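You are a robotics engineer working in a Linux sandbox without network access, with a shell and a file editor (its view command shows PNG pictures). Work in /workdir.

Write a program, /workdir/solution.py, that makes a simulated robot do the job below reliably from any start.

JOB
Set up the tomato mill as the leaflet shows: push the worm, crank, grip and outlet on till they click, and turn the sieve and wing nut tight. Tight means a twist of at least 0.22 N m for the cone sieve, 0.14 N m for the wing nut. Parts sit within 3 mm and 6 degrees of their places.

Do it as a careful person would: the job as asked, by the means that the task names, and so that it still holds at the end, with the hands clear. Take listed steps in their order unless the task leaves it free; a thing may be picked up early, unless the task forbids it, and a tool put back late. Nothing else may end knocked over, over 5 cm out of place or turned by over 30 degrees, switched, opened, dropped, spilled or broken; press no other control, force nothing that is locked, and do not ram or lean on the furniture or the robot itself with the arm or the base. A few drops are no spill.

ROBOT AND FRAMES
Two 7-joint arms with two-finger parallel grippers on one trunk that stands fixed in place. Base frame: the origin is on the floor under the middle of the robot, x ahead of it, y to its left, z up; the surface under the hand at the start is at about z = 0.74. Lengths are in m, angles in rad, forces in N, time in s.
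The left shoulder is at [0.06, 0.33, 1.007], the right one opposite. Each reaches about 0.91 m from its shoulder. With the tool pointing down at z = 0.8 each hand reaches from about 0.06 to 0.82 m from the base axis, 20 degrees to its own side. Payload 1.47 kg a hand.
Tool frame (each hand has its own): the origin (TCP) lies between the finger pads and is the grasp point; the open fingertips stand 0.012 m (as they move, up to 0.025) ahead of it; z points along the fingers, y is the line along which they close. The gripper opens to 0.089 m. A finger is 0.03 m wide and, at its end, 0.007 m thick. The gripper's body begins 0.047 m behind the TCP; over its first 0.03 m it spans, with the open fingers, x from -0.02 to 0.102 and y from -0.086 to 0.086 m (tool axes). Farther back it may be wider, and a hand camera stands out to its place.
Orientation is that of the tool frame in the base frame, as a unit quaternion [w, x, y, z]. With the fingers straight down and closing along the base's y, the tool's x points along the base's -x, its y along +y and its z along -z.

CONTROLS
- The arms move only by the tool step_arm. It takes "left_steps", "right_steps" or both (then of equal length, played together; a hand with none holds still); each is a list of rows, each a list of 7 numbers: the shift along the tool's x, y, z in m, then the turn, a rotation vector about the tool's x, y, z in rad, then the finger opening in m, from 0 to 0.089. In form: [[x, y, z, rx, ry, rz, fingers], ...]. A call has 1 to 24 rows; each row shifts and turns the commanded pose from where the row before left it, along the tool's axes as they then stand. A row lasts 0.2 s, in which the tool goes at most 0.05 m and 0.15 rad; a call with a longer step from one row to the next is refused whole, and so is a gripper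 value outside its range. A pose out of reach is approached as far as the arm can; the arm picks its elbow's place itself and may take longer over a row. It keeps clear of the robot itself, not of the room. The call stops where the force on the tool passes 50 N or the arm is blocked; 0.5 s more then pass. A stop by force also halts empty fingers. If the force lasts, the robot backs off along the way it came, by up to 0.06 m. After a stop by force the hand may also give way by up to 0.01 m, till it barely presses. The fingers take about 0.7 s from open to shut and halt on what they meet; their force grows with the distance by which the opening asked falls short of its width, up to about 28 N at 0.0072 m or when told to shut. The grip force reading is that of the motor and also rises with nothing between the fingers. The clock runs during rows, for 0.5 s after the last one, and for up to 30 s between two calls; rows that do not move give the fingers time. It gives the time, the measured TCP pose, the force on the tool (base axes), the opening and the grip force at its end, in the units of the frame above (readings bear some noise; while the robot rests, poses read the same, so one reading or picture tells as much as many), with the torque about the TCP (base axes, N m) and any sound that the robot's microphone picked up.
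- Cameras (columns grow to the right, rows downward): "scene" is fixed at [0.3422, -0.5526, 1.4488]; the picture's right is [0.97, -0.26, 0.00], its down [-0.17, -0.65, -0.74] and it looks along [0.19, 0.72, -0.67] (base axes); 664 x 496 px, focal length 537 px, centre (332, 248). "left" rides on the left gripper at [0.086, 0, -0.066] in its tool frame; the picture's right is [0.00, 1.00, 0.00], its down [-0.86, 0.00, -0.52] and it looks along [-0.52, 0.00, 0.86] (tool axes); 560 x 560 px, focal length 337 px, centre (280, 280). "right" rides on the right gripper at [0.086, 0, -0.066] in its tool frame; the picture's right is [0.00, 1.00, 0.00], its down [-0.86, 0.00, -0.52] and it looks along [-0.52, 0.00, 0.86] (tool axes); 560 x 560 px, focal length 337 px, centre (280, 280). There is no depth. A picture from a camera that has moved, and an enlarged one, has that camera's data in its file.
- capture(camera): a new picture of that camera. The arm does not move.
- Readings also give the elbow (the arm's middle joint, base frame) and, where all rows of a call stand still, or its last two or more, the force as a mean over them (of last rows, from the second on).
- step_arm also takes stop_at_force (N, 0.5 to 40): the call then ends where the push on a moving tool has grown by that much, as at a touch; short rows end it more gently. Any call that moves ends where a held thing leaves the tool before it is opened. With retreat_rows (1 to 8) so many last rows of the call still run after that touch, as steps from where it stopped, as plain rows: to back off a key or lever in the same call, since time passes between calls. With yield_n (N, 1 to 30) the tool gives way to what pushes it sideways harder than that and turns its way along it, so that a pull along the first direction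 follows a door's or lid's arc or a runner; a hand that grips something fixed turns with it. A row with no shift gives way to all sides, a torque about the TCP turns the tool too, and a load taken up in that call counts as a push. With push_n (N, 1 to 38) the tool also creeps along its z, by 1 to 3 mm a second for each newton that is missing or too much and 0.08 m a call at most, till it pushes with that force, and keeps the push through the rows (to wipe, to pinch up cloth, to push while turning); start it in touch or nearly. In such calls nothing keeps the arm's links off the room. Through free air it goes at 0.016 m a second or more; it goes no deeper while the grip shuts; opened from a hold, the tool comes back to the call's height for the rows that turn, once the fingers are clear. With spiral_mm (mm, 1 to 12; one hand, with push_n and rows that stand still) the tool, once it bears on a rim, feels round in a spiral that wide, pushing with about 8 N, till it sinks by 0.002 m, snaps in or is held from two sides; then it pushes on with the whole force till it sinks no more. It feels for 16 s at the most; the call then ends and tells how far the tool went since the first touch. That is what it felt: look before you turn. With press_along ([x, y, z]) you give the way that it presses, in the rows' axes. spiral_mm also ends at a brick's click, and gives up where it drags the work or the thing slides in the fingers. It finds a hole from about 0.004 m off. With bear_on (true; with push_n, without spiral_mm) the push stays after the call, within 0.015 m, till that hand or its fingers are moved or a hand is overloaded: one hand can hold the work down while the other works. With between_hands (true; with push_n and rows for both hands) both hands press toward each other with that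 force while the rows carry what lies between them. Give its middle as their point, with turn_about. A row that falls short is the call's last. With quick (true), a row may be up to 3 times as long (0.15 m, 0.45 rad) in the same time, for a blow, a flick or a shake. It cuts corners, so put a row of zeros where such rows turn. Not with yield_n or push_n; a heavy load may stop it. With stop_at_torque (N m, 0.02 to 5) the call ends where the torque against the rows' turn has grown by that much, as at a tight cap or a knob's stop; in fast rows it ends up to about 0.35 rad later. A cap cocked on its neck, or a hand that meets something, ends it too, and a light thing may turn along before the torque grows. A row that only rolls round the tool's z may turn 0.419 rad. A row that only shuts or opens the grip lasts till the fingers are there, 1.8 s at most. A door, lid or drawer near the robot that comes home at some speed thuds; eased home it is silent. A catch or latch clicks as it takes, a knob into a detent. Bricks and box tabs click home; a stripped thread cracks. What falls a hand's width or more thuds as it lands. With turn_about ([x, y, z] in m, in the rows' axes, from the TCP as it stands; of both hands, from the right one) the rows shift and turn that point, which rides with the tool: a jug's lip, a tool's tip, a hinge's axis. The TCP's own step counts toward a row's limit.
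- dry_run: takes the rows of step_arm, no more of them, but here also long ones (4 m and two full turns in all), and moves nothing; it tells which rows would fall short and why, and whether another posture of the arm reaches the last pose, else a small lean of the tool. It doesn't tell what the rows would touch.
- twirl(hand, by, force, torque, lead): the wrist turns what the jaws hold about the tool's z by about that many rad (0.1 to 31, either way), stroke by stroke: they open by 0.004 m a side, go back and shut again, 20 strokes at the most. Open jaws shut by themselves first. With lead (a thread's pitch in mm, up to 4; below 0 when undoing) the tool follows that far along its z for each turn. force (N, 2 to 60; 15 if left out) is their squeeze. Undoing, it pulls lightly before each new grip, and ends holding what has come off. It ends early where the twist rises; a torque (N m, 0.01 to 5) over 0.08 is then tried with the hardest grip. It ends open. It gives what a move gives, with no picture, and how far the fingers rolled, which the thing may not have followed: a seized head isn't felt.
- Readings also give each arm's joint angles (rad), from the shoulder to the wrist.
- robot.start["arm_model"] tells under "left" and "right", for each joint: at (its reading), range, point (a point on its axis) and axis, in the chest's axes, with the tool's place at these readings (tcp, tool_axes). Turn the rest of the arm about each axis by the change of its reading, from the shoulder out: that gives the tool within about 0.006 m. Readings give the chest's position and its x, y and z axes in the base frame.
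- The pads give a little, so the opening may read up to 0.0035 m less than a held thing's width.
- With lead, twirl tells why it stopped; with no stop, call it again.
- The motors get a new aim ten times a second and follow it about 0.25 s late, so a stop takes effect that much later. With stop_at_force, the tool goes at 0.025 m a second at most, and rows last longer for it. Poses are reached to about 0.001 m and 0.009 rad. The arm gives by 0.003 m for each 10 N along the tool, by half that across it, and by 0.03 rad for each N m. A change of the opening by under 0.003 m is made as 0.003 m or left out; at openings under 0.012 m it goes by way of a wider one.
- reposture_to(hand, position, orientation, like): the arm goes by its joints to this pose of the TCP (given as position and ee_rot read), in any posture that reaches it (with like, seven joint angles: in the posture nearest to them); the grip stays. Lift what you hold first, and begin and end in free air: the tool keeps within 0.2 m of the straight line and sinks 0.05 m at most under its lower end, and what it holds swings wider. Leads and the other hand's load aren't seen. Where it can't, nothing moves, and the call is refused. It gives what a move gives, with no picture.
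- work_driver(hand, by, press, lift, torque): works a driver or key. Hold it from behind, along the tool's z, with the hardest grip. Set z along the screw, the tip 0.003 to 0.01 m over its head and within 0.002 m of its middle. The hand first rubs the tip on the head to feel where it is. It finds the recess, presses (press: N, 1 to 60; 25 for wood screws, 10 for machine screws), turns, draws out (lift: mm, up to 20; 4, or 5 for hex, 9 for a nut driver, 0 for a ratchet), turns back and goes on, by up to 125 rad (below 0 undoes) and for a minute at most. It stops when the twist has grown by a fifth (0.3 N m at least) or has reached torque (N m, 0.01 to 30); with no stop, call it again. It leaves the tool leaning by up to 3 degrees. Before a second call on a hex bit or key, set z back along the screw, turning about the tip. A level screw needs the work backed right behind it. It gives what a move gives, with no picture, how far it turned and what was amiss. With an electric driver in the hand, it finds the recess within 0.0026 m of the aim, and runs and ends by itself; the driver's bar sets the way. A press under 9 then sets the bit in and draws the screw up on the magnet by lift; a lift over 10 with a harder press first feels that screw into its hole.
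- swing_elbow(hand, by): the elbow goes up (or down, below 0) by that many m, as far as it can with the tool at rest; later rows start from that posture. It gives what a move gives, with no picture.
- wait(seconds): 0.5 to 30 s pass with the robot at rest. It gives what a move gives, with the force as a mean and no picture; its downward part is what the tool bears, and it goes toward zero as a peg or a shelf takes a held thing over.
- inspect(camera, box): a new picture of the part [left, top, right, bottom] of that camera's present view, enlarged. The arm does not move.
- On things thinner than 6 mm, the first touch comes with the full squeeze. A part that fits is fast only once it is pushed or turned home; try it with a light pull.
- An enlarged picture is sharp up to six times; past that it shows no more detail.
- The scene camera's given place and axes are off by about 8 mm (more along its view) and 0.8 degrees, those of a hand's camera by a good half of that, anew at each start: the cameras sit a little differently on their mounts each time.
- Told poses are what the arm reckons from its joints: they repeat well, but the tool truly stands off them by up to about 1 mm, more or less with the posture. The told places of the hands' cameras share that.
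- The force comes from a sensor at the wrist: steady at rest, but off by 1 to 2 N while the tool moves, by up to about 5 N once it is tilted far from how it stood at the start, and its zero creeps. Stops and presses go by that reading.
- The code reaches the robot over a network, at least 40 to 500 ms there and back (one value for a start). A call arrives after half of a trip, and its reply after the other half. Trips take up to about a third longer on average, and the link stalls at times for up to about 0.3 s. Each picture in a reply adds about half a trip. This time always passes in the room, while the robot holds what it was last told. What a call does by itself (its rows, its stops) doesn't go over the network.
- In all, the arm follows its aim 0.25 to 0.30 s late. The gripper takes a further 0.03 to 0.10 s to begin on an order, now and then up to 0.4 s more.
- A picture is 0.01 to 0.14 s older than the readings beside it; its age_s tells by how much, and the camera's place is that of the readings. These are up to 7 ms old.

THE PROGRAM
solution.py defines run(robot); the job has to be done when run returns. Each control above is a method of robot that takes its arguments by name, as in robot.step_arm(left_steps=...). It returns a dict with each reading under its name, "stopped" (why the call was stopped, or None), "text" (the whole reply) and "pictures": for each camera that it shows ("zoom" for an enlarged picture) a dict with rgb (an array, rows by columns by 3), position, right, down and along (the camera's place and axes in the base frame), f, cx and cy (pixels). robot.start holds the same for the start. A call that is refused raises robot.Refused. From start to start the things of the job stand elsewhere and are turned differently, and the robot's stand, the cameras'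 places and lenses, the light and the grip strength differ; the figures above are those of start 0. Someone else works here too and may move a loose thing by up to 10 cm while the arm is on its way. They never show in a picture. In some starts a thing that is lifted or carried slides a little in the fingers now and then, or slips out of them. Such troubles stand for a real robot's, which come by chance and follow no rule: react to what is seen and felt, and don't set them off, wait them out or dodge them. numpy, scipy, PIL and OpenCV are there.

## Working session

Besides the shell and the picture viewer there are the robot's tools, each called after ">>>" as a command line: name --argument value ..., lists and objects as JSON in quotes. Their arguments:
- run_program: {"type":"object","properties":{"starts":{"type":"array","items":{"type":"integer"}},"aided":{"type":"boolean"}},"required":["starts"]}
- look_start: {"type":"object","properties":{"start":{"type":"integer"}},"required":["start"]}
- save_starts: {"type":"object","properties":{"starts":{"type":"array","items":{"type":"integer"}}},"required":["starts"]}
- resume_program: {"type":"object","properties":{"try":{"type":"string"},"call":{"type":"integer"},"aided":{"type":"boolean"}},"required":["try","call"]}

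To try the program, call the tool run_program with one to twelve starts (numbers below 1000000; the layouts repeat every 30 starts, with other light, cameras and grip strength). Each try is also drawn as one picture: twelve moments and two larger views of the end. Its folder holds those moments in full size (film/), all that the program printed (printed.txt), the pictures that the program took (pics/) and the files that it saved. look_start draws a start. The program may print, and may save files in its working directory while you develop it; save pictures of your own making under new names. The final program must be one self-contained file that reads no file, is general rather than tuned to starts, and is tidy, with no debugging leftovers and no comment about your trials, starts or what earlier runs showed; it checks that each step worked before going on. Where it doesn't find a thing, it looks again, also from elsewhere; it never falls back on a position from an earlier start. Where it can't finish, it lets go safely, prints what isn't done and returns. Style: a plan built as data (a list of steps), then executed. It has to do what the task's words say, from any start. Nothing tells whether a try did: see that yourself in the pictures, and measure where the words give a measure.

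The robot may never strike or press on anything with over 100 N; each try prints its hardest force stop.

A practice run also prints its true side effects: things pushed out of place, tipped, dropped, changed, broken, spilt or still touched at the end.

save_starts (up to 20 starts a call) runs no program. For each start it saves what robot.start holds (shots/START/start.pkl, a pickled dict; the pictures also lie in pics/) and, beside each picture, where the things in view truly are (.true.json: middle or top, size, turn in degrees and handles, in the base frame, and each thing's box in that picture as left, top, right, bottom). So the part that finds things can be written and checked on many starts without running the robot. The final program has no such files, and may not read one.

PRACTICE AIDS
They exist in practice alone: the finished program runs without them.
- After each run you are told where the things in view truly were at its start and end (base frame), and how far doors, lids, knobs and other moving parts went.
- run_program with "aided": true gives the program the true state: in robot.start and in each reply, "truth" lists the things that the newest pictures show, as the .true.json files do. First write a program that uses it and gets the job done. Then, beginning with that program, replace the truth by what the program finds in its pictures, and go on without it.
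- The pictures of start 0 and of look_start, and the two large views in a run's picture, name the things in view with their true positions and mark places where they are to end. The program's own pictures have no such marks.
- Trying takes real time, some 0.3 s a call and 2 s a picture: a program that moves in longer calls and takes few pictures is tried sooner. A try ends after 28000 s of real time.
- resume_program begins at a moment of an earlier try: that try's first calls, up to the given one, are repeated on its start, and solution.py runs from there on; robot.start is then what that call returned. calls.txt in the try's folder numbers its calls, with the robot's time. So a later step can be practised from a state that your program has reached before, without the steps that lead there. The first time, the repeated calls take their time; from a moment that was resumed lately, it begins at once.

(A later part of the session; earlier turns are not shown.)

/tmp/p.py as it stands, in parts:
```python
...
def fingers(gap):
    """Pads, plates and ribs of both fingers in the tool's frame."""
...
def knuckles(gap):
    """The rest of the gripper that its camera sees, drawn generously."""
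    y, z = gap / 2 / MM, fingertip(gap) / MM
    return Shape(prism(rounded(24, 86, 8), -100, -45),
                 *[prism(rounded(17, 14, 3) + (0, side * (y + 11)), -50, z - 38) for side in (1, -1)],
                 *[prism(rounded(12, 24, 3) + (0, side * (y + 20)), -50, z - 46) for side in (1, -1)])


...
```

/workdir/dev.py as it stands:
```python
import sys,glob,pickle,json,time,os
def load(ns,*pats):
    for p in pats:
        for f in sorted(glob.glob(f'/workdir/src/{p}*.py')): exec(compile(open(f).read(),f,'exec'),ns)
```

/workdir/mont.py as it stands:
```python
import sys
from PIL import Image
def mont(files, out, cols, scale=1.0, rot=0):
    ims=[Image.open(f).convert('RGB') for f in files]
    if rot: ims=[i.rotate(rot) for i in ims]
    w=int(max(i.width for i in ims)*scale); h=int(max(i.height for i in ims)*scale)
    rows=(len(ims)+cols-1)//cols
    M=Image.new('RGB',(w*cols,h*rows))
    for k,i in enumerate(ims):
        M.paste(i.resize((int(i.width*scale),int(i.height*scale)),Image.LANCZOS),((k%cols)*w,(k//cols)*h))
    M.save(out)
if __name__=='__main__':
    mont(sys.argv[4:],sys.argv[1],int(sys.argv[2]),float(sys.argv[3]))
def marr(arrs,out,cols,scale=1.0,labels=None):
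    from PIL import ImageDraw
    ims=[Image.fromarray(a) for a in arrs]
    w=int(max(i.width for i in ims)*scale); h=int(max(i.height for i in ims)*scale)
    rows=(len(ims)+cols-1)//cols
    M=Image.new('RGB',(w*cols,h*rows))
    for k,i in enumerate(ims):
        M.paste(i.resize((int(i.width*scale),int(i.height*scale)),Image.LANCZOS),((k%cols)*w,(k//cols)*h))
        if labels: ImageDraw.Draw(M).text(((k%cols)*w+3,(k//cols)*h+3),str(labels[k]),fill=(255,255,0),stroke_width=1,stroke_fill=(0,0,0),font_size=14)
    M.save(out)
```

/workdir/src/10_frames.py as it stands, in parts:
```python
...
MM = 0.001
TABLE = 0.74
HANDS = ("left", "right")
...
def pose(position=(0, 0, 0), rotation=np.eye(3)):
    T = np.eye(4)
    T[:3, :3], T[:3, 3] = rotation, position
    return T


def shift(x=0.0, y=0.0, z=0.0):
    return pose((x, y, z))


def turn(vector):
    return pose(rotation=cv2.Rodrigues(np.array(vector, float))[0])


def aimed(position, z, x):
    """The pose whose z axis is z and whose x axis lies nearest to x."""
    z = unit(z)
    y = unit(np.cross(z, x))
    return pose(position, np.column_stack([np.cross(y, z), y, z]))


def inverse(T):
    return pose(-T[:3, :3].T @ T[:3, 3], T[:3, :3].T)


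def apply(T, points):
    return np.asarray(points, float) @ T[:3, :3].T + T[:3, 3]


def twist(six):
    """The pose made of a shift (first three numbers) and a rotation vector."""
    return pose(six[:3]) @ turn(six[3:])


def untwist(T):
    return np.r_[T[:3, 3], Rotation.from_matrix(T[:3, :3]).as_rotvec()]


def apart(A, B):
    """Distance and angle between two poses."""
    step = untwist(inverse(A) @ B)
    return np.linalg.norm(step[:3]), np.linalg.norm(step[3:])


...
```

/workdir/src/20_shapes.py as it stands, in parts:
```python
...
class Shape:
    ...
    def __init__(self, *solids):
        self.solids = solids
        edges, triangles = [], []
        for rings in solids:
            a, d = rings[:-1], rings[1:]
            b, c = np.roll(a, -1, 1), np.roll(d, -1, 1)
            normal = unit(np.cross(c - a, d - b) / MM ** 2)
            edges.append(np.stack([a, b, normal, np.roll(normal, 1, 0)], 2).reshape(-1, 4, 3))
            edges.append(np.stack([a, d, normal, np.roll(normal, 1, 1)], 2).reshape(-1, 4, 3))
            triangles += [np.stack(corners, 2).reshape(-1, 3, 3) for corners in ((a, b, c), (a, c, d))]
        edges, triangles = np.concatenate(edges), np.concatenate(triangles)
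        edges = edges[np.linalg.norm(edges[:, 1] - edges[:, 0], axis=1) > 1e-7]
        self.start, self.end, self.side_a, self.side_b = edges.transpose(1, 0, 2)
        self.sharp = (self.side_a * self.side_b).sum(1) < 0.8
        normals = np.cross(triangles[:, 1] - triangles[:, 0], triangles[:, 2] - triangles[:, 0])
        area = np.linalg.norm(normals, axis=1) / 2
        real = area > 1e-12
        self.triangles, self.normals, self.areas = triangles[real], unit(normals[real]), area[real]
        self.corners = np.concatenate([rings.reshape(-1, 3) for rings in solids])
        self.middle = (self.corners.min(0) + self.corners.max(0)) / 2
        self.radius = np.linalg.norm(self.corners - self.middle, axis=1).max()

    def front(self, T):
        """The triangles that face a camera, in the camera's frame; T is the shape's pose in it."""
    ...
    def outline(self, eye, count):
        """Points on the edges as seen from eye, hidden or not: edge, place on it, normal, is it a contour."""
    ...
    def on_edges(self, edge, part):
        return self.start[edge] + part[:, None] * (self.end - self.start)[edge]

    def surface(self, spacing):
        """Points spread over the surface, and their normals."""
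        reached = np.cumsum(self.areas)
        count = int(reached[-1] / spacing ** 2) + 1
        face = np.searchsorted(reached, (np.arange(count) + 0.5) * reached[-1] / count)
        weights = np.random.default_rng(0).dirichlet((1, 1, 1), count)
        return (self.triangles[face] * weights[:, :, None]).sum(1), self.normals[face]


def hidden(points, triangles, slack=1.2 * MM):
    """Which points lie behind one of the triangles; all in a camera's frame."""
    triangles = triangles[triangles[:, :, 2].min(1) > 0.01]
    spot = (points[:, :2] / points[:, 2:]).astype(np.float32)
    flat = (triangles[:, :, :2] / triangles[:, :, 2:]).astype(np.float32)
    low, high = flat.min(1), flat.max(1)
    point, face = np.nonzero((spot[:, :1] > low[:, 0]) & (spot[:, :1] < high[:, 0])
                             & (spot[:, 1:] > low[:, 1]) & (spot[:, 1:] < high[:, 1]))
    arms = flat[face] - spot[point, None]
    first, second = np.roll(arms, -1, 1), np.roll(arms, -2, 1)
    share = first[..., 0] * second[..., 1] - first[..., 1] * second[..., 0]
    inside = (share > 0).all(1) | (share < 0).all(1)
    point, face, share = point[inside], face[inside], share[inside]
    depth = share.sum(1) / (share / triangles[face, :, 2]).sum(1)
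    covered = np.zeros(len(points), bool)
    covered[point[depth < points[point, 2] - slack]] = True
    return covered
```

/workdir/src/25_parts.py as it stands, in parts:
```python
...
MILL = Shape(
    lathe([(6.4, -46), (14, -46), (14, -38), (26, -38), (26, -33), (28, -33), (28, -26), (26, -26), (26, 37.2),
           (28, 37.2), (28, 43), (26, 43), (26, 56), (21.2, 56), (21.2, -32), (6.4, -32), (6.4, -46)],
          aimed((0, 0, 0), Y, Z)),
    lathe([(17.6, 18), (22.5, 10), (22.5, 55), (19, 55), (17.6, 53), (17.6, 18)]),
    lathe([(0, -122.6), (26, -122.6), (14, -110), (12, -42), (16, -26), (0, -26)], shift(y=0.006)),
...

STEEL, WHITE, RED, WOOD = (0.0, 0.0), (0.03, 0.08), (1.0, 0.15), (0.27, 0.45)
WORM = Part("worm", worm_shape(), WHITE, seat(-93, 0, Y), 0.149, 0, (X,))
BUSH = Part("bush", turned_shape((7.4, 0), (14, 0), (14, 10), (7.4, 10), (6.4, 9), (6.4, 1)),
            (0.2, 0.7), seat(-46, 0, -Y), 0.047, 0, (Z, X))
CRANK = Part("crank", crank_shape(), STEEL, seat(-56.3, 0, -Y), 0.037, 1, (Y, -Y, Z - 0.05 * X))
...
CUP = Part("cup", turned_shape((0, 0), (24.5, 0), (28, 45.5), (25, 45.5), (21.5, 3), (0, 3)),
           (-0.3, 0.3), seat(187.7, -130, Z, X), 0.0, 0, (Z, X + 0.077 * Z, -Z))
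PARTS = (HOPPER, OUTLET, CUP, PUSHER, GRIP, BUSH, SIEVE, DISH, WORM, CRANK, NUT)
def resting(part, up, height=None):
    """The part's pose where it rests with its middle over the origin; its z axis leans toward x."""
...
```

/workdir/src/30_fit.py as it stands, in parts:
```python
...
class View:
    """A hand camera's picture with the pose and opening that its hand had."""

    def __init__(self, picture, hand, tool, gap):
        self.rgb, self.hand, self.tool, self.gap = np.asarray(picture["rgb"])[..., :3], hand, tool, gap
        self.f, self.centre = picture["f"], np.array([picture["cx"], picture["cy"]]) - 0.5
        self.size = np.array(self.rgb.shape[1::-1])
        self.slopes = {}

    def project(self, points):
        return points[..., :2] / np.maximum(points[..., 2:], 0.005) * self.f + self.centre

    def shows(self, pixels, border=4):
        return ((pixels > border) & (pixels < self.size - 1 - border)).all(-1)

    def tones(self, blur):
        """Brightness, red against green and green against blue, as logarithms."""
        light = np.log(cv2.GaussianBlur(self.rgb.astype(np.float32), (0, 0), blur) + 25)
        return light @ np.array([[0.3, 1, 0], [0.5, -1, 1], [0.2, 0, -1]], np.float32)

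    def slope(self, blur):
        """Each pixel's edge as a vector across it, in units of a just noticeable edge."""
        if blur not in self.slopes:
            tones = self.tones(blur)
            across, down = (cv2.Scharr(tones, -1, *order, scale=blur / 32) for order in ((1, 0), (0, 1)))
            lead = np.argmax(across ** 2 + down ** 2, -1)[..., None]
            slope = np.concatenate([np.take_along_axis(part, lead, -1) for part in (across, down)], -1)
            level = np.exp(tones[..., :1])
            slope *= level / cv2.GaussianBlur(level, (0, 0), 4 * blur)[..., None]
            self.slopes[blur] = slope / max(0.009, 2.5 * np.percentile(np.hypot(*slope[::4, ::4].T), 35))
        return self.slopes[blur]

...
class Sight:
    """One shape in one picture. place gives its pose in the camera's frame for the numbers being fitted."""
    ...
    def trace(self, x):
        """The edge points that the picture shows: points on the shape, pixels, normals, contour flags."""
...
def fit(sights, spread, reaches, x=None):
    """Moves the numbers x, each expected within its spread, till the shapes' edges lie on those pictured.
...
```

```bash
cd /workdir && python - <<'E'
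s=open('src/30_fit.py').read()
old=s[s.index('    """A hand camera\'s picture'):s.index('    def project')]
new='''    """A hand camera's picture, with its hand's opening and the camera's true seat on that hand."""

    def __init__(self, picture, hand, gap, mount):
        self.rgb, self.hand, self.gap, self.mount = np.asarray(picture["rgb"])[..., :3], hand, gap, mount
        self.tool = aimed(picture["position"], picture["along"], picture["right"]) @ inverse(CAMERA)
        self.camera = self.tool @ mount
        self.f, self.centre = picture["f"], np.array([picture["cx"], picture["cy"]]) - 0.5
        self.size = np.array(self.rgb.shape[1::-1])
        self.slopes = {}

    def cover(self, things=()):
        """The triangles, in the camera's frame, of the gripper and of things given as (shape, pose)."""
        gripper = [(fingers(self.gap), self.tool), (knuckles(self.gap), self.tool)]
        return np.concatenate([shape.front(inverse(self.camera) @ T) for shape, T in gripper + list(things)])

'''
s=s.replace(old,new)
s=s.replace('''            self.slopes[blur] = slope / max(''','''            self.slopes[blur] = slope / max(''')
open('src/30_fit.py','w').write(s)
E
cat > src/32_find.py <<'E'
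# ---------------------------------------------------------------- finding shapes

def nudged(T, x, about=(0, 0, 0)):
    """T shifted and turned along the base's axes by six numbers, about a point of its own."""
    pivot = apply(T, about)
    return pose(pivot + x[:3]) @ turn(x[3:6]) @ pose(-pivot) @ T


def likeness(view, colour):
    """How near each pixel's hue is to a colour (0 to 1). The picture's dull half counts as grey."""
    hue = view.tones(1.2)[..., 1:]
    grey = view.grey
    colour = np.array(colour, np.float32)
    size = np.linalg.norm(colour)
    off = hue - grey - colour
    along = (off @ colour / (size ** 2 + 0.01))[..., None] * colour
    return np.exp(-0.5 * ((off - 0.6 * along) ** 2).sum(-1) / (0.07 + 0.1 * size) ** 2)


class Chart:
    """A picture made ready for a search: how well each pixel suits an edge of each direction."""
    WAYS = 12

    def __init__(self, view, things):
        self.view = view
        free = np.ones(view.rgb.shape[:2], np.uint8)
        cover = view.cover(things)
        for triangle in view.project(cover[cover[:, :, 2].min(1) > 0.006]):
            cv2.fillConvexPoly(free, np.round(triangle).astype(np.int32), 0)
        self.free = cv2.erode(free, np.ones((7, 7)), borderValue=0).astype(np.float32)
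        slope = view.slope(1)
        size = (slope ** 2).sum(-1)
        self.edges = []
        for angle in np.arange(self.WAYS) * np.pi / self.WAYS:
            square_on = (slope @ np.float32([np.cos(angle), np.sin(angle)])) ** 2 / (size + 1e-9)
            near = cv2.GaussianBlur(cv2.dilate(square_on ** 6 * size / (size + 3), np.ones((3, 3))), (0, 0), 0.8)
            self.edges.append((near - 0.6 * cv2.GaussianBlur(near, (0, 0), 7)) * self.free)
        self.edges = np.array(self.edges)

    def pixels(self, points, shifts):
        """Flat pixel numbers of base-frame points for each shift over the counter: shifts by points."""
        to_camera = inverse(self.view.camera)
        seen, moved = apply(to_camera, points).astype(np.float32), (shifts @ to_camera[:3, :2].T).astype(np.float32)
        scale = self.view.f / np.maximum(seen[:, 2] + moved[:, 2:], 0.01)
        column, row = (np.clip((seen[:, k] + moved[:, k:k + 1]) * scale + float(self.view.centre[k] + 0.5),
                               0, int(self.view.size[k]) - 1).astype(np.int32) for k in (0, 1))
        return row * int(self.view.size[0]) + column

    def votes(self, shape, T, shifts, hues):
        """For the shape at T, moved by each shift: how well the picture shows it, and how much could show."""
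        local = inverse(self.view.camera) @ T
        edge, part, normals, _ = shape.outline(inverse(local)[:3, 3], 70)
        points, front = shape.on_edges(edge, part), shape.front(local)
        keep = ~hidden(apply(local, points), front)
        points, normals = points[keep], normals[keep] @ local[:3, :3].T
        way = np.round(np.arctan2(normals[:, 1], normals[:, 0]) * self.WAYS / np.pi).astype(int) % self.WAYS
        pixels = self.pixels(apply(T, points), shifts)
        votes = self.edges.ravel()[pixels + way * self.free.size].mean(1)
        if hues is not None:
            votes *= 0.15 + hues.ravel()[self.pixels(apply(T, shape.dots), shifts)].mean(1)
        return votes, self.free.ravel()[pixels].mean(1)


def sweep(charts, shape, rests, area, colour=None, count=4, step=0.003):
    """Tries the shape in each of its rests all over an area of the counter; gives the likeliest poses."""
    grid = np.stack(np.meshgrid(*[np.arange(low, high, step) for low, high in zip(*area)], indexing="ij"), -1)
    spots = grid.reshape(-1, 2)
    hues = [None if colour is None else likeness(chart.view, colour) for chart in charts]
    middle, busy = apply(rests[0], shape.middle)[None], []
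    for chart, hue in zip(charts, hues):
        marks = chart.edges.max(0) * (1 if hue is None else cv2.dilate(hue, np.ones((5, 5))))
        width = 2 * int(min(shape.radius, 0.04) * chart.view.f / (chart.view.camera[2, 3] - TABLE)) + 1
        busy.append(cv2.blur(marks, (width, width)).ravel()[chart.pixels(middle, spots)[:, 0]] > 0.04)
    worth = np.flatnonzero(np.any(busy, 0))
    _, patches = np.unique(np.floor(spots[worth] / 0.15), axis=0, return_inverse=True)
    best, which = np.zeros(len(spots)), np.zeros(len(spots), int)
    for patch in np.unique(patches):
        cells = worth[patches == patch]
        centre = spots[cells].mean(0)
        useful = [k for k in range(len(charts)) if busy[k][cells].any()]
        for number, rest in enumerate(rests):
            votes, seen = np.sum([charts[k].votes(shape, shift(*centre) @ rest, spots[cells] - centre, hues[k])
                                  for k in useful], 0)
            score = votes / (seen + 0.6)
            which[cells[score > best[cells]]] = number
            best[cells] = np.maximum(best[cells], score)
    around = ndimage.maximum_filter(best.reshape(grid.shape[:2]), int(0.02 / step)).ravel()
    peaks = np.flatnonzero((best == around) & (best > 0.5 * best.max()))
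    return [shift(*spots[k]) @ rests[which[k]] for k in peaks[np.argsort(-best[peaks])][:count]]


def settle(views, shape, T, spread, reaches, things=(), count=400, play=0.4 * MM):
    """The pose near T at which the shape fits the pictures, and the share of its edges that they bear out.

    Each picture's place may be off by play.
    """
    def place(view, k):
        to_camera = inverse(view.camera)
        return lambda x: to_camera @ pose(x[6 + 3 * k:9 + 3 * k]) @ nudged(T, x, shape.middle)

    sights = [Sight(view, shape, place(view, k), view.cover(things), count) for k, view in enumerate(views)]
    x, support = fit(sights, np.r_[spread, np.full(3 * len(views), play)], reaches)
    return nudged(T, x, shape.middle), support


E
python - <<'E'
s=open('/workdir/src/20_shapes.py').read()
s=s.replace('''        self.radius = np.linalg.norm(self.corners - self.middle, axis=1).max()
''','''        self.radius = np.linalg.norm(self.corners - self.middle, axis=1).max()
        self.skin, self.dots = self.surface(int(self.areas.sum() / (2.5 * MM) ** 2)), self.surface(16)
''')
old=s[s.index('    def surface'):s.index('def hidden')]
s=s.replace(old,'''    def surface(self, count):
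        """Points spread evenly over the surface."""
        reached = np.cumsum(self.areas)
        face = np.searchsorted(reached, (np.arange(count) + 0.5) * reached[-1] / count)
        weights = np.random.default_rng(0).dirichlet((1, 1, 1), count)
        return (self.triangles[face] * weights[:, :, None]).sum(1)


''').replace("        self.solids = solids\n","")
open('/workdir/src/20_shapes.py','w').write(s)
s=open('/workdir/src/30_fit.py').read()
s=s.replace('''        self.slopes = {}

''','''        self.slopes = {}

    @functools.cached_property
    def grey(self):
        """The hue that most of the picture has: the counter's, with the camera's colour cast."""
        return np.median(self.tones(2)[::8, ::8, 1:], (0, 1))

''',1)
open('/workdir/src/30_fit.py','w').write(s)
E
cat > t1.py <<'E'
from dev import *
load(globals(),'00','10','2','3')
from mont import *
np.set_printoptions(precision=3,suppress=True,linewidth=200)
def draw(v,shape,T,im,things=()):
    s=Sight(v,shape,lambda x:inverse(v.camera)@T,v.cover(things),300); _,px,n,c=s.trace(0); su=s.support(0)
    for p,k in zip(px,su): cv2.circle(im,tuple(np.round(p*16).astype(int).tolist()),12,(0,255,0) if k>0.4 else (0,80,255),-1,cv2.LINE_AA,4)
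I=[]; M={}
for i in range(10):
    s=pickle.load(open(f'shots/{i}/start.pkl','rb'))
    V=[View(s['pictures'][h],h,OPEN,CAMERA) for h in HANDS]; t=time.time()
    C=[Chart(v,()) for v in V]; t1=time.time()-t
    res=[]
    for c in C:
        for T in sweep([c],MILL,[shift(z=TABLE+AXIS_HEIGHT)],((.35,-.4),(.9,.6)),None,2):
            T,su=settle(V,MILL,T,(.01,.01,.001,1e-4,1e-4,.01),(12,8,6,4,3,2),play=.005); res.append((su,T))
    res.sort(key=lambda r:-r[0]); M[i]=res[0][1]
    print(i,round(t1,1),round(time.time()-t,1),[(round(float(a),2),b[:2,3]) for a,b in res])
pickle.dump(M,open('mills.pkl','wb'))
E
python t1.py
```

```text
0 0.6 1.6 [(0.5, array([0.653, 0.017])), (0.5, array([0.652, 0.017])), (0.26, array([0.846, 0.254])), (0.22, array([0.846, 0.04 ]))]
1 0.5 1.5 [(0.48, array([0.602, 0.273])), (0.48, array([0.602, 0.274])), (0.24, array([0.81 , 0.539])), (0.19, array([ 0.84 , -0.087]))]
2 0.4 1.3 [(0.4, array([0.652, 0.223])), (0.39, array([0.651, 0.223])), (0.24, array([ 0.563, -0.069])), (0.23, array([ 0.689, -0.105]))]
3 0.3 1.2 [(0.5, array([0.554, 0.118])), (0.5, array([0.555, 0.118])), (0.24, array([0.745, 0.267])), (0.23, array([ 0.777, -0.065]))]
4 0.3 1.3 [(0.49, array([0.555, 0.022])), (0.49, array([0.554, 0.023])), (0.19, array([0.63 , 0.164])), (0.18, array([ 0.739, -0.001]))]
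5 0.2 1.3 [(0.49, array([0.504, 0.016])), (0.48, array([0.504, 0.016])), (0.21, array([0.728, 0.182])), (0.17, array([0.877, 0.056]))]
6 0.4 1.3 [(0.5, array([0.701, 0.169])), (0.49, array([0.702, 0.171])), (0.26, array([ 0.712, -0.141])), (0.24, array([0.767, 0.461]))]
7 0.3 1.2 [(0.46, array([0.658, 0.018])), (0.46, array([0.658, 0.018])), (0.22, array([0.898, 0.006])), (0.21, array([0.879, 0.225]))]
8 0.3 1.2 [(0.43, array([0.705, 0.169])), (0.23, array([ 0.853, -0.221])), (0.2, array([0.853, 0.212])), (0.19, array([0.862, 0.149]))]
9 0.3 1.1 [(0.51, array([0.557, 0.022])), (0.51, array([0.556, 0.021])), (0.26, array([ 0.601, -0.27 ])), (0.2, array([ 0.804, -0.023]))]
```

```bash
cd /workdir && cat >> src/32_find.py <<'E'
def calibrate(views, mill, reaches):
    """Both cameras' seats on their hands and the mill's pose, from pictures of the mill and of the fingers."""
    def mount(view, x):
        return view.mount @ twist(x[6 + 6 * HANDS.index(view.hand):][:6])

    def mill_in(view, k):
        return lambda x: inverse(view.tool @ mount(view, x)) @ pose(x[18 + 3 * k:21 + 3 * k]) @ nudged(mill, x)

    def fingers_in(view):
        return lambda x: inverse(mount(view, x))

    sights = [Sight(view, MILL, mill_in(view, k), view.cover()) for k, view in enumerate(views)]
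    own = [Sight(view, fingers(view.gap), fingers_in(view), knuckles(view.gap).front(inverse(view.mount)))
           for view in views]
    spread = np.r_[0.01, 0.01, 0.001, 1e-4, 1e-4, 0.01, np.tile((0.004, 0.004, 0.008, 0.01, 0.01, 0.01), 2),
                   np.full(3 * len(views), 0.4 * MM)]
    x, _ = fit(own, spread, [reach / 2 for reach in reaches if reach > 2])
    x, _ = fit(sights + own, spread, reaches, x)
    for view, seated in [(view, mount(view, x)) for view in views]:
        view.mount, view.camera = seated, view.tool @ seated
    return settle(views, MILL, nudged(mill, x), spread[:6], reaches[-1:])


E
cat > dv.py <<'E'
from dev import *
load(globals(),'00','10','2','3')
from mont import *
np.set_printoptions(precision=3,suppress=True,linewidth=200)
def draw(v,shape,T,im,things=(),n=300):
    s=Sight(v,shape,lambda x:inverse(v.camera)@T,v.cover(things),n); _,px,n,c=s.trace(0); su=s.support(0)
    for p,k in zip(px,su): cv2.circle(im,tuple(np.round(p*16).astype(int).tolist()),10,(0,255,0) if k>0.4 else (0,80,255),-1,cv2.LINE_AA,4)
    return im
NAMES={'white worm':'worm','brass bush':'bush','mill crank':'crank','wing nut':'wing nut','crank grip':'grip','cone sieve':'sieve','skin outlet':'outlet','red hopper':'hopper','beech pusher':'pusher','sauce dish':'dish','skin cup':'cup'}
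def truth(i):
    out={}
    for f in glob.glob(f'/workdir/shots/{i}/pics/*.true.json'):
        for t in json.load(open(f))['things']: out[NAMES.get(t['name'],t['name'])]=t
    return out
E
cat > t2.py <<'E'
from dv import *
M=pickle.load(open('mills.pkl','rb')); I=[]; H={}; VV={}
for i in range(10):
    s=pickle.load(open(f'shots/{i}/start.pkl','rb'))
    V=[View(s['pictures'][h],h,OPEN,CAMERA) for h in HANDS]; t=time.time()
    m,su=calibrate(V,M[i],(14,10,7,5,3,2,1)); VV[i]=(V,m)
    print(i,round(time.time()-t,1),m[:3,3],round(su,2),*[(untwist(inverse(CAMERA)@v.mount)*1000).round(1) for v in V])
    tr=truth(i)
    print('    ',{k:(np.array(t['centre'])-m[:3,3]).round(3).tolist()[:2]+[t['yaw']] for k,t in tr.items() if k not in NAMES.values()})
    for v in V:
        im=v.rgb.copy(); draw(v,MILL,m,im); 
        s_=Sight(v,fingers(OPEN),lambda x:inverse(v.mount),knuckles(OPEN).front(inverse(v.mount)),500)
        for p in s_.trace(0)[1]: cv2.circle(im,tuple(np.round(p).astype(int).tolist()),0,(255,0,255))
        c=Chart(v,()); im[c.free==0]=im[c.free==0]*.7+50; I.append(im)
        hue=v.tones(1.2)[...,1:]-v.grey
        for p in PARTS:
            if p.name in tr and p.ups[0][2]==1:
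                T=shift(*tr[p.name]['centre'][:2])@turn(Z*np.radians(tr[p.name]['yaw']))@resting(p,Z); px=c.pixels(apply(T,p.shape.surface(200)),np.zeros((1,2)))[0]
                if c.free.ravel()[px].mean()>.95: H.setdefault(p.name,[]).append(np.median(hue.reshape(-1,2)[px],0))
for k,h in H.items(): print(k,len(h),np.median(h,0),np.percentile(h,[15,85],axis=0).T.ravel())
marr(I[2:8],'v/m1.png',3)
for V,m in VV.values():
    for v in V: v.slopes={}
pickle.dump({i:([v.mount for v in V],m) for i,(V,m) in VV.items()},open('cal.pkl','wb'))
E
python t2.py
```

```text
0 0.6 [0.652 0.019 0.868] 0.5 [-0.3 -0.5 11.7  4.6  6.4  1.6] [-0.3  3.2  0.4  0.8 -1.1 -4.4]
     {'oak stave': [-0.107, -0.268, -180.0], 'worm rest': [-0.222, 0.141, -92.0]}
1 0.7 [0.6   0.271 0.87 ] 0.47 [-6.8 -2.8  1.  -1.3 -3.2  0. ] [-0.1 -1.1  2.1 -2.   2.3 -3. ]
     {'oak stave': [-0.065, -0.322, -180.0], 'worm rest': [-0.203, 0.146, -93.0]}
2 0.6 [0.65  0.22  0.868] 0.39 [-0.6  1.5 -4.  -4.3 -0.2  1.3] [-4.9  0.9 -3.9  3.   0.1  1.4]
     {'worm rest': [-0.253, 0.154, -93.0], 'oak stave': [-0.065, -0.321, -180.0]}
3 0.7 [0.551 0.119 0.868] 0.49 [ 2.8 -0.1 -7.7  5.9  1.9  0.8] [-0.8  1.4 -6.3 -3.5 -4.4  5.4]
     {'oak stave': [-0.106, -0.32, -180.0]}
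4 0.7 [0.551 0.019 0.868] 0.49 [ -1.8   2.6 -11.   -1.5   3.    3.4] [-2.8 -1.1  2.9  7.4 -1.6  4. ]
     {'worm rest': [-0.26, 0.112, -90.0], 'oak stave': [-0.106, -0.32, -180.0]}
5 0.7 [0.5   0.019 0.868] 0.49 [ 1.  -4.8 -7.5 -2.   6.7  0.4] [ 1.8 -2.5 -0.9  2.8 -0.9  7.4]
     {'oak stave': [-0.105, -0.32, -180.0]}
6 0.8 [0.7   0.169 0.869] 0.53 [-1.8 -1.4 -8.7 -0.2  1.5 -0.1] [-1.3  3.1 -6.2 -4.6  2.5  0. ]
     {'oak stave': [-0.065, -0.32, -180.0], 'strainer disc': [-0.21, -0.284, 90.0]}
7 0.8 [0.653 0.02  0.868] 0.47 [-0.5  0.8 -2.9  4.6 -1.2 -1.1] [ 0.5 -6.2  5.1 -5.7  8.   1.4]
     {'worm rest': [-0.234, 0.118, -91.0], 'oak stave': [-0.068, -0.269, -180.0], 'strainer disc': [-0.213, -0.285, 90.0]}
8 0.6 [0.702 0.17  0.869] 0.43 [ 3.  -2.   5.3 -3.4  3.4  9.5] [-5.  -2.4 -0.9 -0.8  7.4  6.9]
     {'worm rest': [-0.234, 0.113, -80.0]}
9 0.9 [0.55  0.021 0.868] 0.53 [-2.6  0.4 -4.2 12.1  2.7 -5.6] [-1.7  1.5 -3.1  6.6  2.1 -2.4]
     {'oak stave': [-0.065, -0.322, -180.0]}
hopper 9 [0.872 0.104] [0.848 0.926 0.075 0.117]
outlet 19 [0.611 0.042] [0.081 0.667 0.009 0.057]
cup 16 [-0.113  0.118] [-0.123 -0.106  0.103  0.125]
pusher 15 [0.145 0.22 ] [0.135 0.153 0.21  0.233]
bush 19 [0.104 0.299] [0.091 0.12  0.263 0.343]
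sieve 13 [-0.012 -0.008] [-0.016 -0.006 -0.015 -0.002]
dish 9 [0.015 0.044] [0.008 0.021 0.037 0.058]
wing nut 18 [-0.011 -0.015] [-0.017 -0.005 -0.03  -0.008]
grip 17 [0.131 0.205] [0.123 0.142 0.194 0.218]
```

View /workdir/v/m1.png

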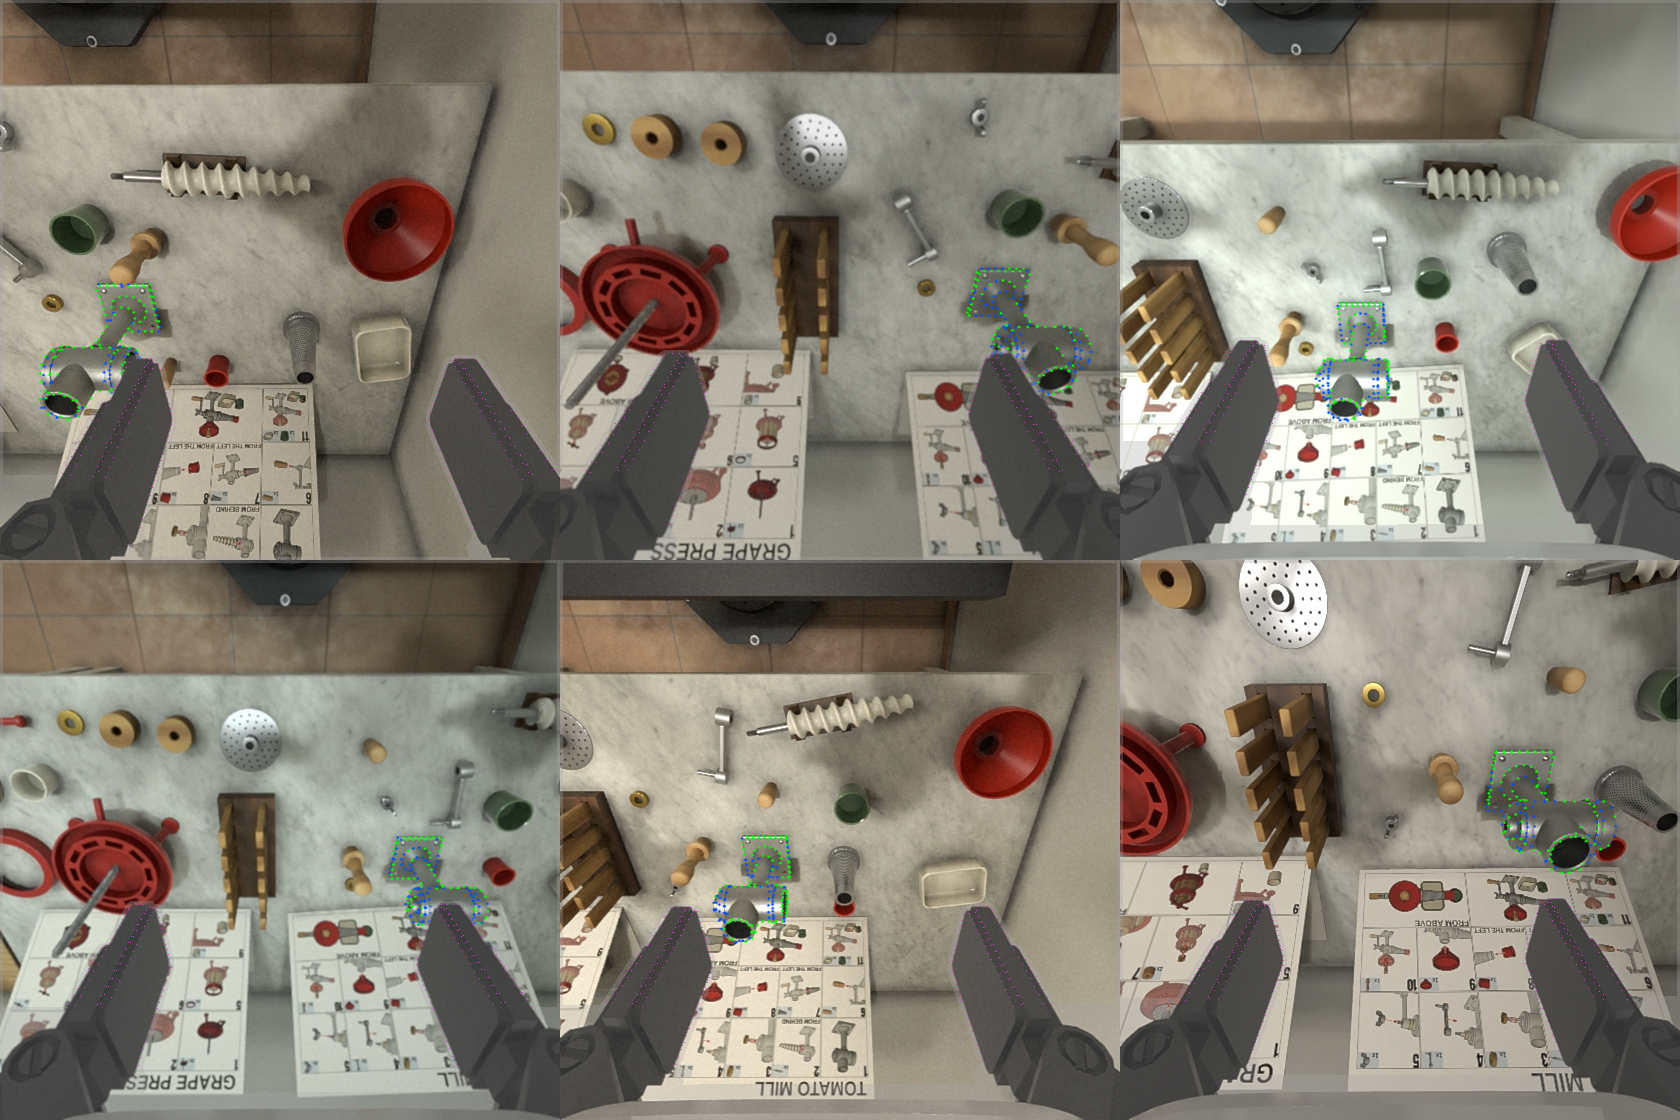

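```bash
cd /workdir && python - <<'E'
s=open('src/25_parts.py').read()
s=s.replace("STEEL, WHITE, RED, WOOD = (0.0, 0.0), (0.03, 0.08), (1.0, 0.15), (0.27, 0.45)","STEEL, WHITE, RED, WOOD = (-0.01, -0.01), (0.015, 0.04), (0.77, 0.08), (0.14, 0.21)\nBRASS, GREEN = (0.105, 0.3), (-0.115, 0.12)").replace("(0.2, 0.7), seat","BRASS, seat").replace("(-0.3, 0.3), seat","GREEN, seat")
s+='''def rests_of(part, usual):
    """The poses in which to look for a part: as it is laid out, or any way that it can come to lie."""
    lying = [resting(part, up) for up in part.ups[:1 if usual else None]]
    if part is WORM:
        lying = [resting(part, X, 0.026 if usual else 0.022)]
    rests = []
    for T in lying:
        upright = abs(T[2, 2]) > 0.99
        sides = part.sides if upright else 1
        count = int(2 * np.pi * np.clip(part.shape.radius, 0.03, 0.06) / (0.007 * sides)) if sides else 1
        rests += [turn(Z * 2 * np.pi * k / (count * max(sides, 1))) @ T for k in range(count)]
    return rests


'''
open('src/25_parts.py','w').write(s)
s=open('src/32_find.py').read()
old=s[s.index('def likeness'):s.index('class Chart')]
s=s.replace(old,'''def likeness(view, colour):
    """How near each pixel's hue is to a colour (0 to 1); a paler or deeper shade counts for less."""
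    colour = np.float32(colour)
    off = view.tones(1.2)[..., 1:] - view.grey - colour
    shade = (off @ colour / (colour @ colour + 0.001))[..., None] * colour
    return np.exp(-0.5 * ((off - 0.4 * shade) ** 2).sum(-1) / (0.035 + 0.12 * np.linalg.norm(colour)) ** 2)


''')
s+='''def candidates(views, part, things, area, usual):
    """Poses at which the pictures seem to show the part, with their scores, the best first."""
    charts = [Chart(view, things) for view in views]
    hues = [likeness(view, part.colour).ravel() for view in views]
    found = []
    for guess in sweep(charts, part.shape, rests_of(part, usual), area, part.colour):
        for start in screwed_on(part, guess):
            T, support = settle(views, part.shape, start, freedom(part, start), (5, 3, 2), things, 200, 1 * MM)
            dots = [chart.pixels(apply(T, part.shape.dots), np.zeros((1, 2)))[0] for chart in charts]
            free = np.concatenate([chart.free.ravel()[at] for chart, at in zip(charts, dots)])
            match = free @ np.concatenate([hue[at] for hue, at in zip(hues, dots)]) / (free.sum() + 1)
            found.append((support * min(1, 0.3 + 1.4 * match), T))
    return sorted(found, key=lambda entry: -entry[0])


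def screwed_on(part, T):
    """Poses that look much like T: the worm's flights fit again when it is screwed along."""
    if part is not WORM:
        return [T]
    return [T @ shift(z=0.02 * turns) @ turn(Z * 2 * np.pi * turns) for turns in np.arange(-1.2, 1.3, 0.3)]


def freedom(part, T):
    """How far a resting part may be from where it seems to be, in each of six ways."""
    if abs(T[2, 2]) > 0.999:
        return 0.005, 0.005, 0.0003, 1e-4, 1e-4, 0.2 if part.sides else 1e-4
    lean = 0.03 if part in (WORM, CRANK) else 0.1
    return 0.005, 0.005, 0.002 if part is WORM else 0.0007, lean, lean, 0.2


'''
open('src/32_find.py','w').write(s)
E
cat > t3.py <<'E'
from dv import *
CAL=pickle.load(open('cal.pkl','rb')); I=[]
for i in map(int,sys.argv[1:]):
    s=pickle.load(open(f'shots/{i}/start.pkl','rb')); mo,m=CAL[i]
    V=[View(s['pictures'][h],h,OPEN,k) for h,k in zip(HANDS,mo)]; tr=truth(i); things=[(MILL,m)]
    area=(m[:2,3]+(-.3,-.24),m[:2,3]+(.14,.46)); out=[]
    for p in PARTS:
        t=time.time(); c=candidates(V,p,things,area,True)
        if not c: out.append(f'{p.name} NONE'); continue
        T=c[0][1]; things.append((p.shape,T))
        e=np.linalg.norm((apply(T,p.shape.middle)-tr[p.name]['centre'])[:2])*1000 if p.name in tr else -1
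        sec=[a for a,b in c if apart(b,T)[0]>.006]
        out.append(f"{p.name} {c[0][0]:.2f}/{sec[0] if sec else 0:.2f} e{e:.0f}{'!!!' if e>5 else ''} {time.time()-t:.0f}s")
    print(i,' | '.join(out))
    for v in V:
        im=v.rgb.copy()
        for sh,T in things: draw(v,sh,T,im,n=150)
        I.append(im)
marr(I[:6],'v/m1.png',3)
E
export OMP_NUM_THREADS=1; (python t3.py 0 4 5 6 7 > /tmp/a & python t3.py 1 2 3 8 9; wait; cat /tmp/a)
```

```text
1 hopper 0.66/0.00 e2 1s | outlet 0.71/0.00 e2 1s | cup 0.47/0.00 e1 1s | pusher 0.54/0.00 e1 1s | grip 0.63/0.00 e2 0s | bush 0.69/0.00 e2 0s | sieve 0.54/0.00 e3 1s | dish 0.54/0.32 e3 3s | worm 0.42/0.41 e2 15s | crank 0.50/0.44 e1 10s | wing nut 0.42/0.19 e1 3s
2 hopper 0.65/0.00 e3 1s | outlet 0.73/0.00 e1 1s | cup 0.50/0.00 e0 1s | pusher 0.53/0.00 e1 1s | grip 0.75/0.00 e2 0s | bush 0.60/0.00 e3 0s | sieve 0.51/0.00 e2 1s | dish 0.46/0.18 e3 5s | worm 0.47/0.43 e2 16s | crank 0.45/0.31 e1 8s | wing nut 0.45/0.36 e3 2s
3 hopper 0.68/0.00 e1 0s | outlet 0.42/0.00 e0 0s | cup 0.51/0.00 e1 0s | pusher 0.61/0.00 e1 0s | grip 0.70/0.00 e0 1s | bush 0.71/0.00 e0 1s | sieve 0.56/0.00 e0 1s | dish 0.49/0.28 e2 4s | worm 0.44/0.40 e0 15s | crank 0.57/0.42 e1 10s | wing nut 0.40/0.27 e2 2s
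8 hopper 0.72/0.00 e2 0s | outlet 0.71/0.00 e2 0s | cup 0.56/0.00 e2 0s | pusher 0.51/0.00 e2 0s | grip 0.66/0.00 e1 0s | bush 0.71/0.00 e0 0s | sieve 0.63/0.00 e1 1s | dish 0.22/0.22 e397!!! 5s | worm 0.39/0.37 e1 14s | crank 0.48/0.32 e1 8s | wing nut 0.43/0.00 e1 2s
9 hopper 0.68/0.00 e2 1s | outlet 0.78/0.00 e2 0s | cup 0.50/0.00 e2 1s | pusher 0.53/0.00 e2 0s | grip 0.78/0.00 e3 0s | bush 0.75/0.00 e2 0s | sieve 0.64/0.00 e2 1s | dish 0.63/0.34 e3 4s | worm 0.43/0.42 e2 15s | crank 0.54/0.44 e1 8s | wing nut 0.59/0.23 e2 2s
0 hopper 0.72/0.00 e2 1s | outlet 0.77/0.00 e1 0s | cup 0.57/0.00 e1 1s | pusher 0.62/0.00 e1 0s | grip 0.74/0.00 e1 0s | bush 0.71/0.00 e1 0s | sieve 0.52/0.00 e1 1s | dish 0.57/0.32 e1 4s | worm 0.48/0.45 e1 21s | crank 0.54/0.38 e0 11s | wing nut 0.46/0.27 e1 3s
4 hopper 0.70/0.00 e3 0s | outlet 0.74/0.00 e1 0s | cup 0.49/0.00 e1 1s | pusher 0.61/0.00 e1 1s | grip 0.68/0.00 e1 1s | bush 0.68/0.00 e1 1s | sieve 0.50/0.19 e1 1s | dish 0.64/0.00 e3 5s | worm 0.37/0.36 e12!!! 17s | crank 0.58/0.45 e0 9s | wing nut 0.37/0.27 e1 2s
5 hopper 0.67/0.00 e2 0s | outlet 0.71/0.00 e2 0s | cup 0.48/0.00 e1 1s | pusher 0.60/0.00 e2 1s | grip 0.75/0.00 e2 0s | bush 0.69/0.00 e3 0s | sieve 0.39/0.20 e3 1s | dish 0.59/0.33 e1 5s | worm 0.44/0.39 e3 18s | crank 0.56/0.45 e1 9s | wing nut 0.46/0.24 e2 2s
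6 hopper 0.67/0.00 e1 1s | outlet 0.77/0.00 e1 0s | cup 0.51/0.00 e2 0s | pusher 0.20/0.16 e203!!! 1s | grip 0.31/0.20 e219!!! 1s | bush 0.13/0.12 e270!!! 1s | sieve 0.58/0.00 e1 1s | dish 0.63/0.33 e2 4s | worm 0.40/0.37 e2 14s | crank 0.45/0.39 e1 8s | wing nut 0.50/0.00 e2 2s
7 hopper 0.70/0.00 e3 0s | outlet 0.59/0.00 e1 0s | cup 0.58/0.00 e3 0s | pusher 0.52/0.00 e2 0s | grip 0.70/0.00 e1 0s | bush 0.71/0.00 e1 0s | sieve 0.52/0.00 e1 1s | dish 0.50/0.00 e1 3s | worm 0.44/0.44 e1 14s | crank 0.51/0.39 e1 8s | wing nut 0.44/0.00 e1 2s
```

```bash
cd /workdir && cat > t4.py <<'E'
from dv import *
CAL=pickle.load(open('cal.pkl','rb')); I=[]
for i in range(10):
    s=pickle.load(open(f'shots/{i}/start.pkl','rb')); mo,m=CAL[i]
    V=[View(s['pictures'][h],h,OPEN,k) for h,k in zip(HANDS,mo)]
    xs=np.arange(.26,-.33,-.002); ys=np.arange(.52,-.6,-.002); P=np.stack(np.meshgrid(xs+m[0,3],ys+m[1,3],[TABLE],indexing='ij'),-1)[:,:,0]
    acc=0;W=0
    for k,v in enumerate(V):
        px=v.project(apply(inverse(v.camera),P)).astype(np.float32); w=cv2.remap(Chart(v,()).free,px,None,cv2.INTER_NEAREST)*np.where((ys>0)==(k==0),1,.001)
        acc=acc+cv2.remap(v.rgb,px,None,cv2.INTER_LINEAR)*w[...,None]; W=W+w[...,None]
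    im=(acc/(W+1e-6)).astype(np.uint8)
    for x in (.12,.16): im[int((.26-x)/.002),::3]=(0,0,255)
    for y in (-.25,-.35): im[::3,int((.52-y)/.002)]=(0,0,255)
    I.append(im)
marr(I,'v/m1.png',3)
E
python t4.py
```

```text
(no output)
```

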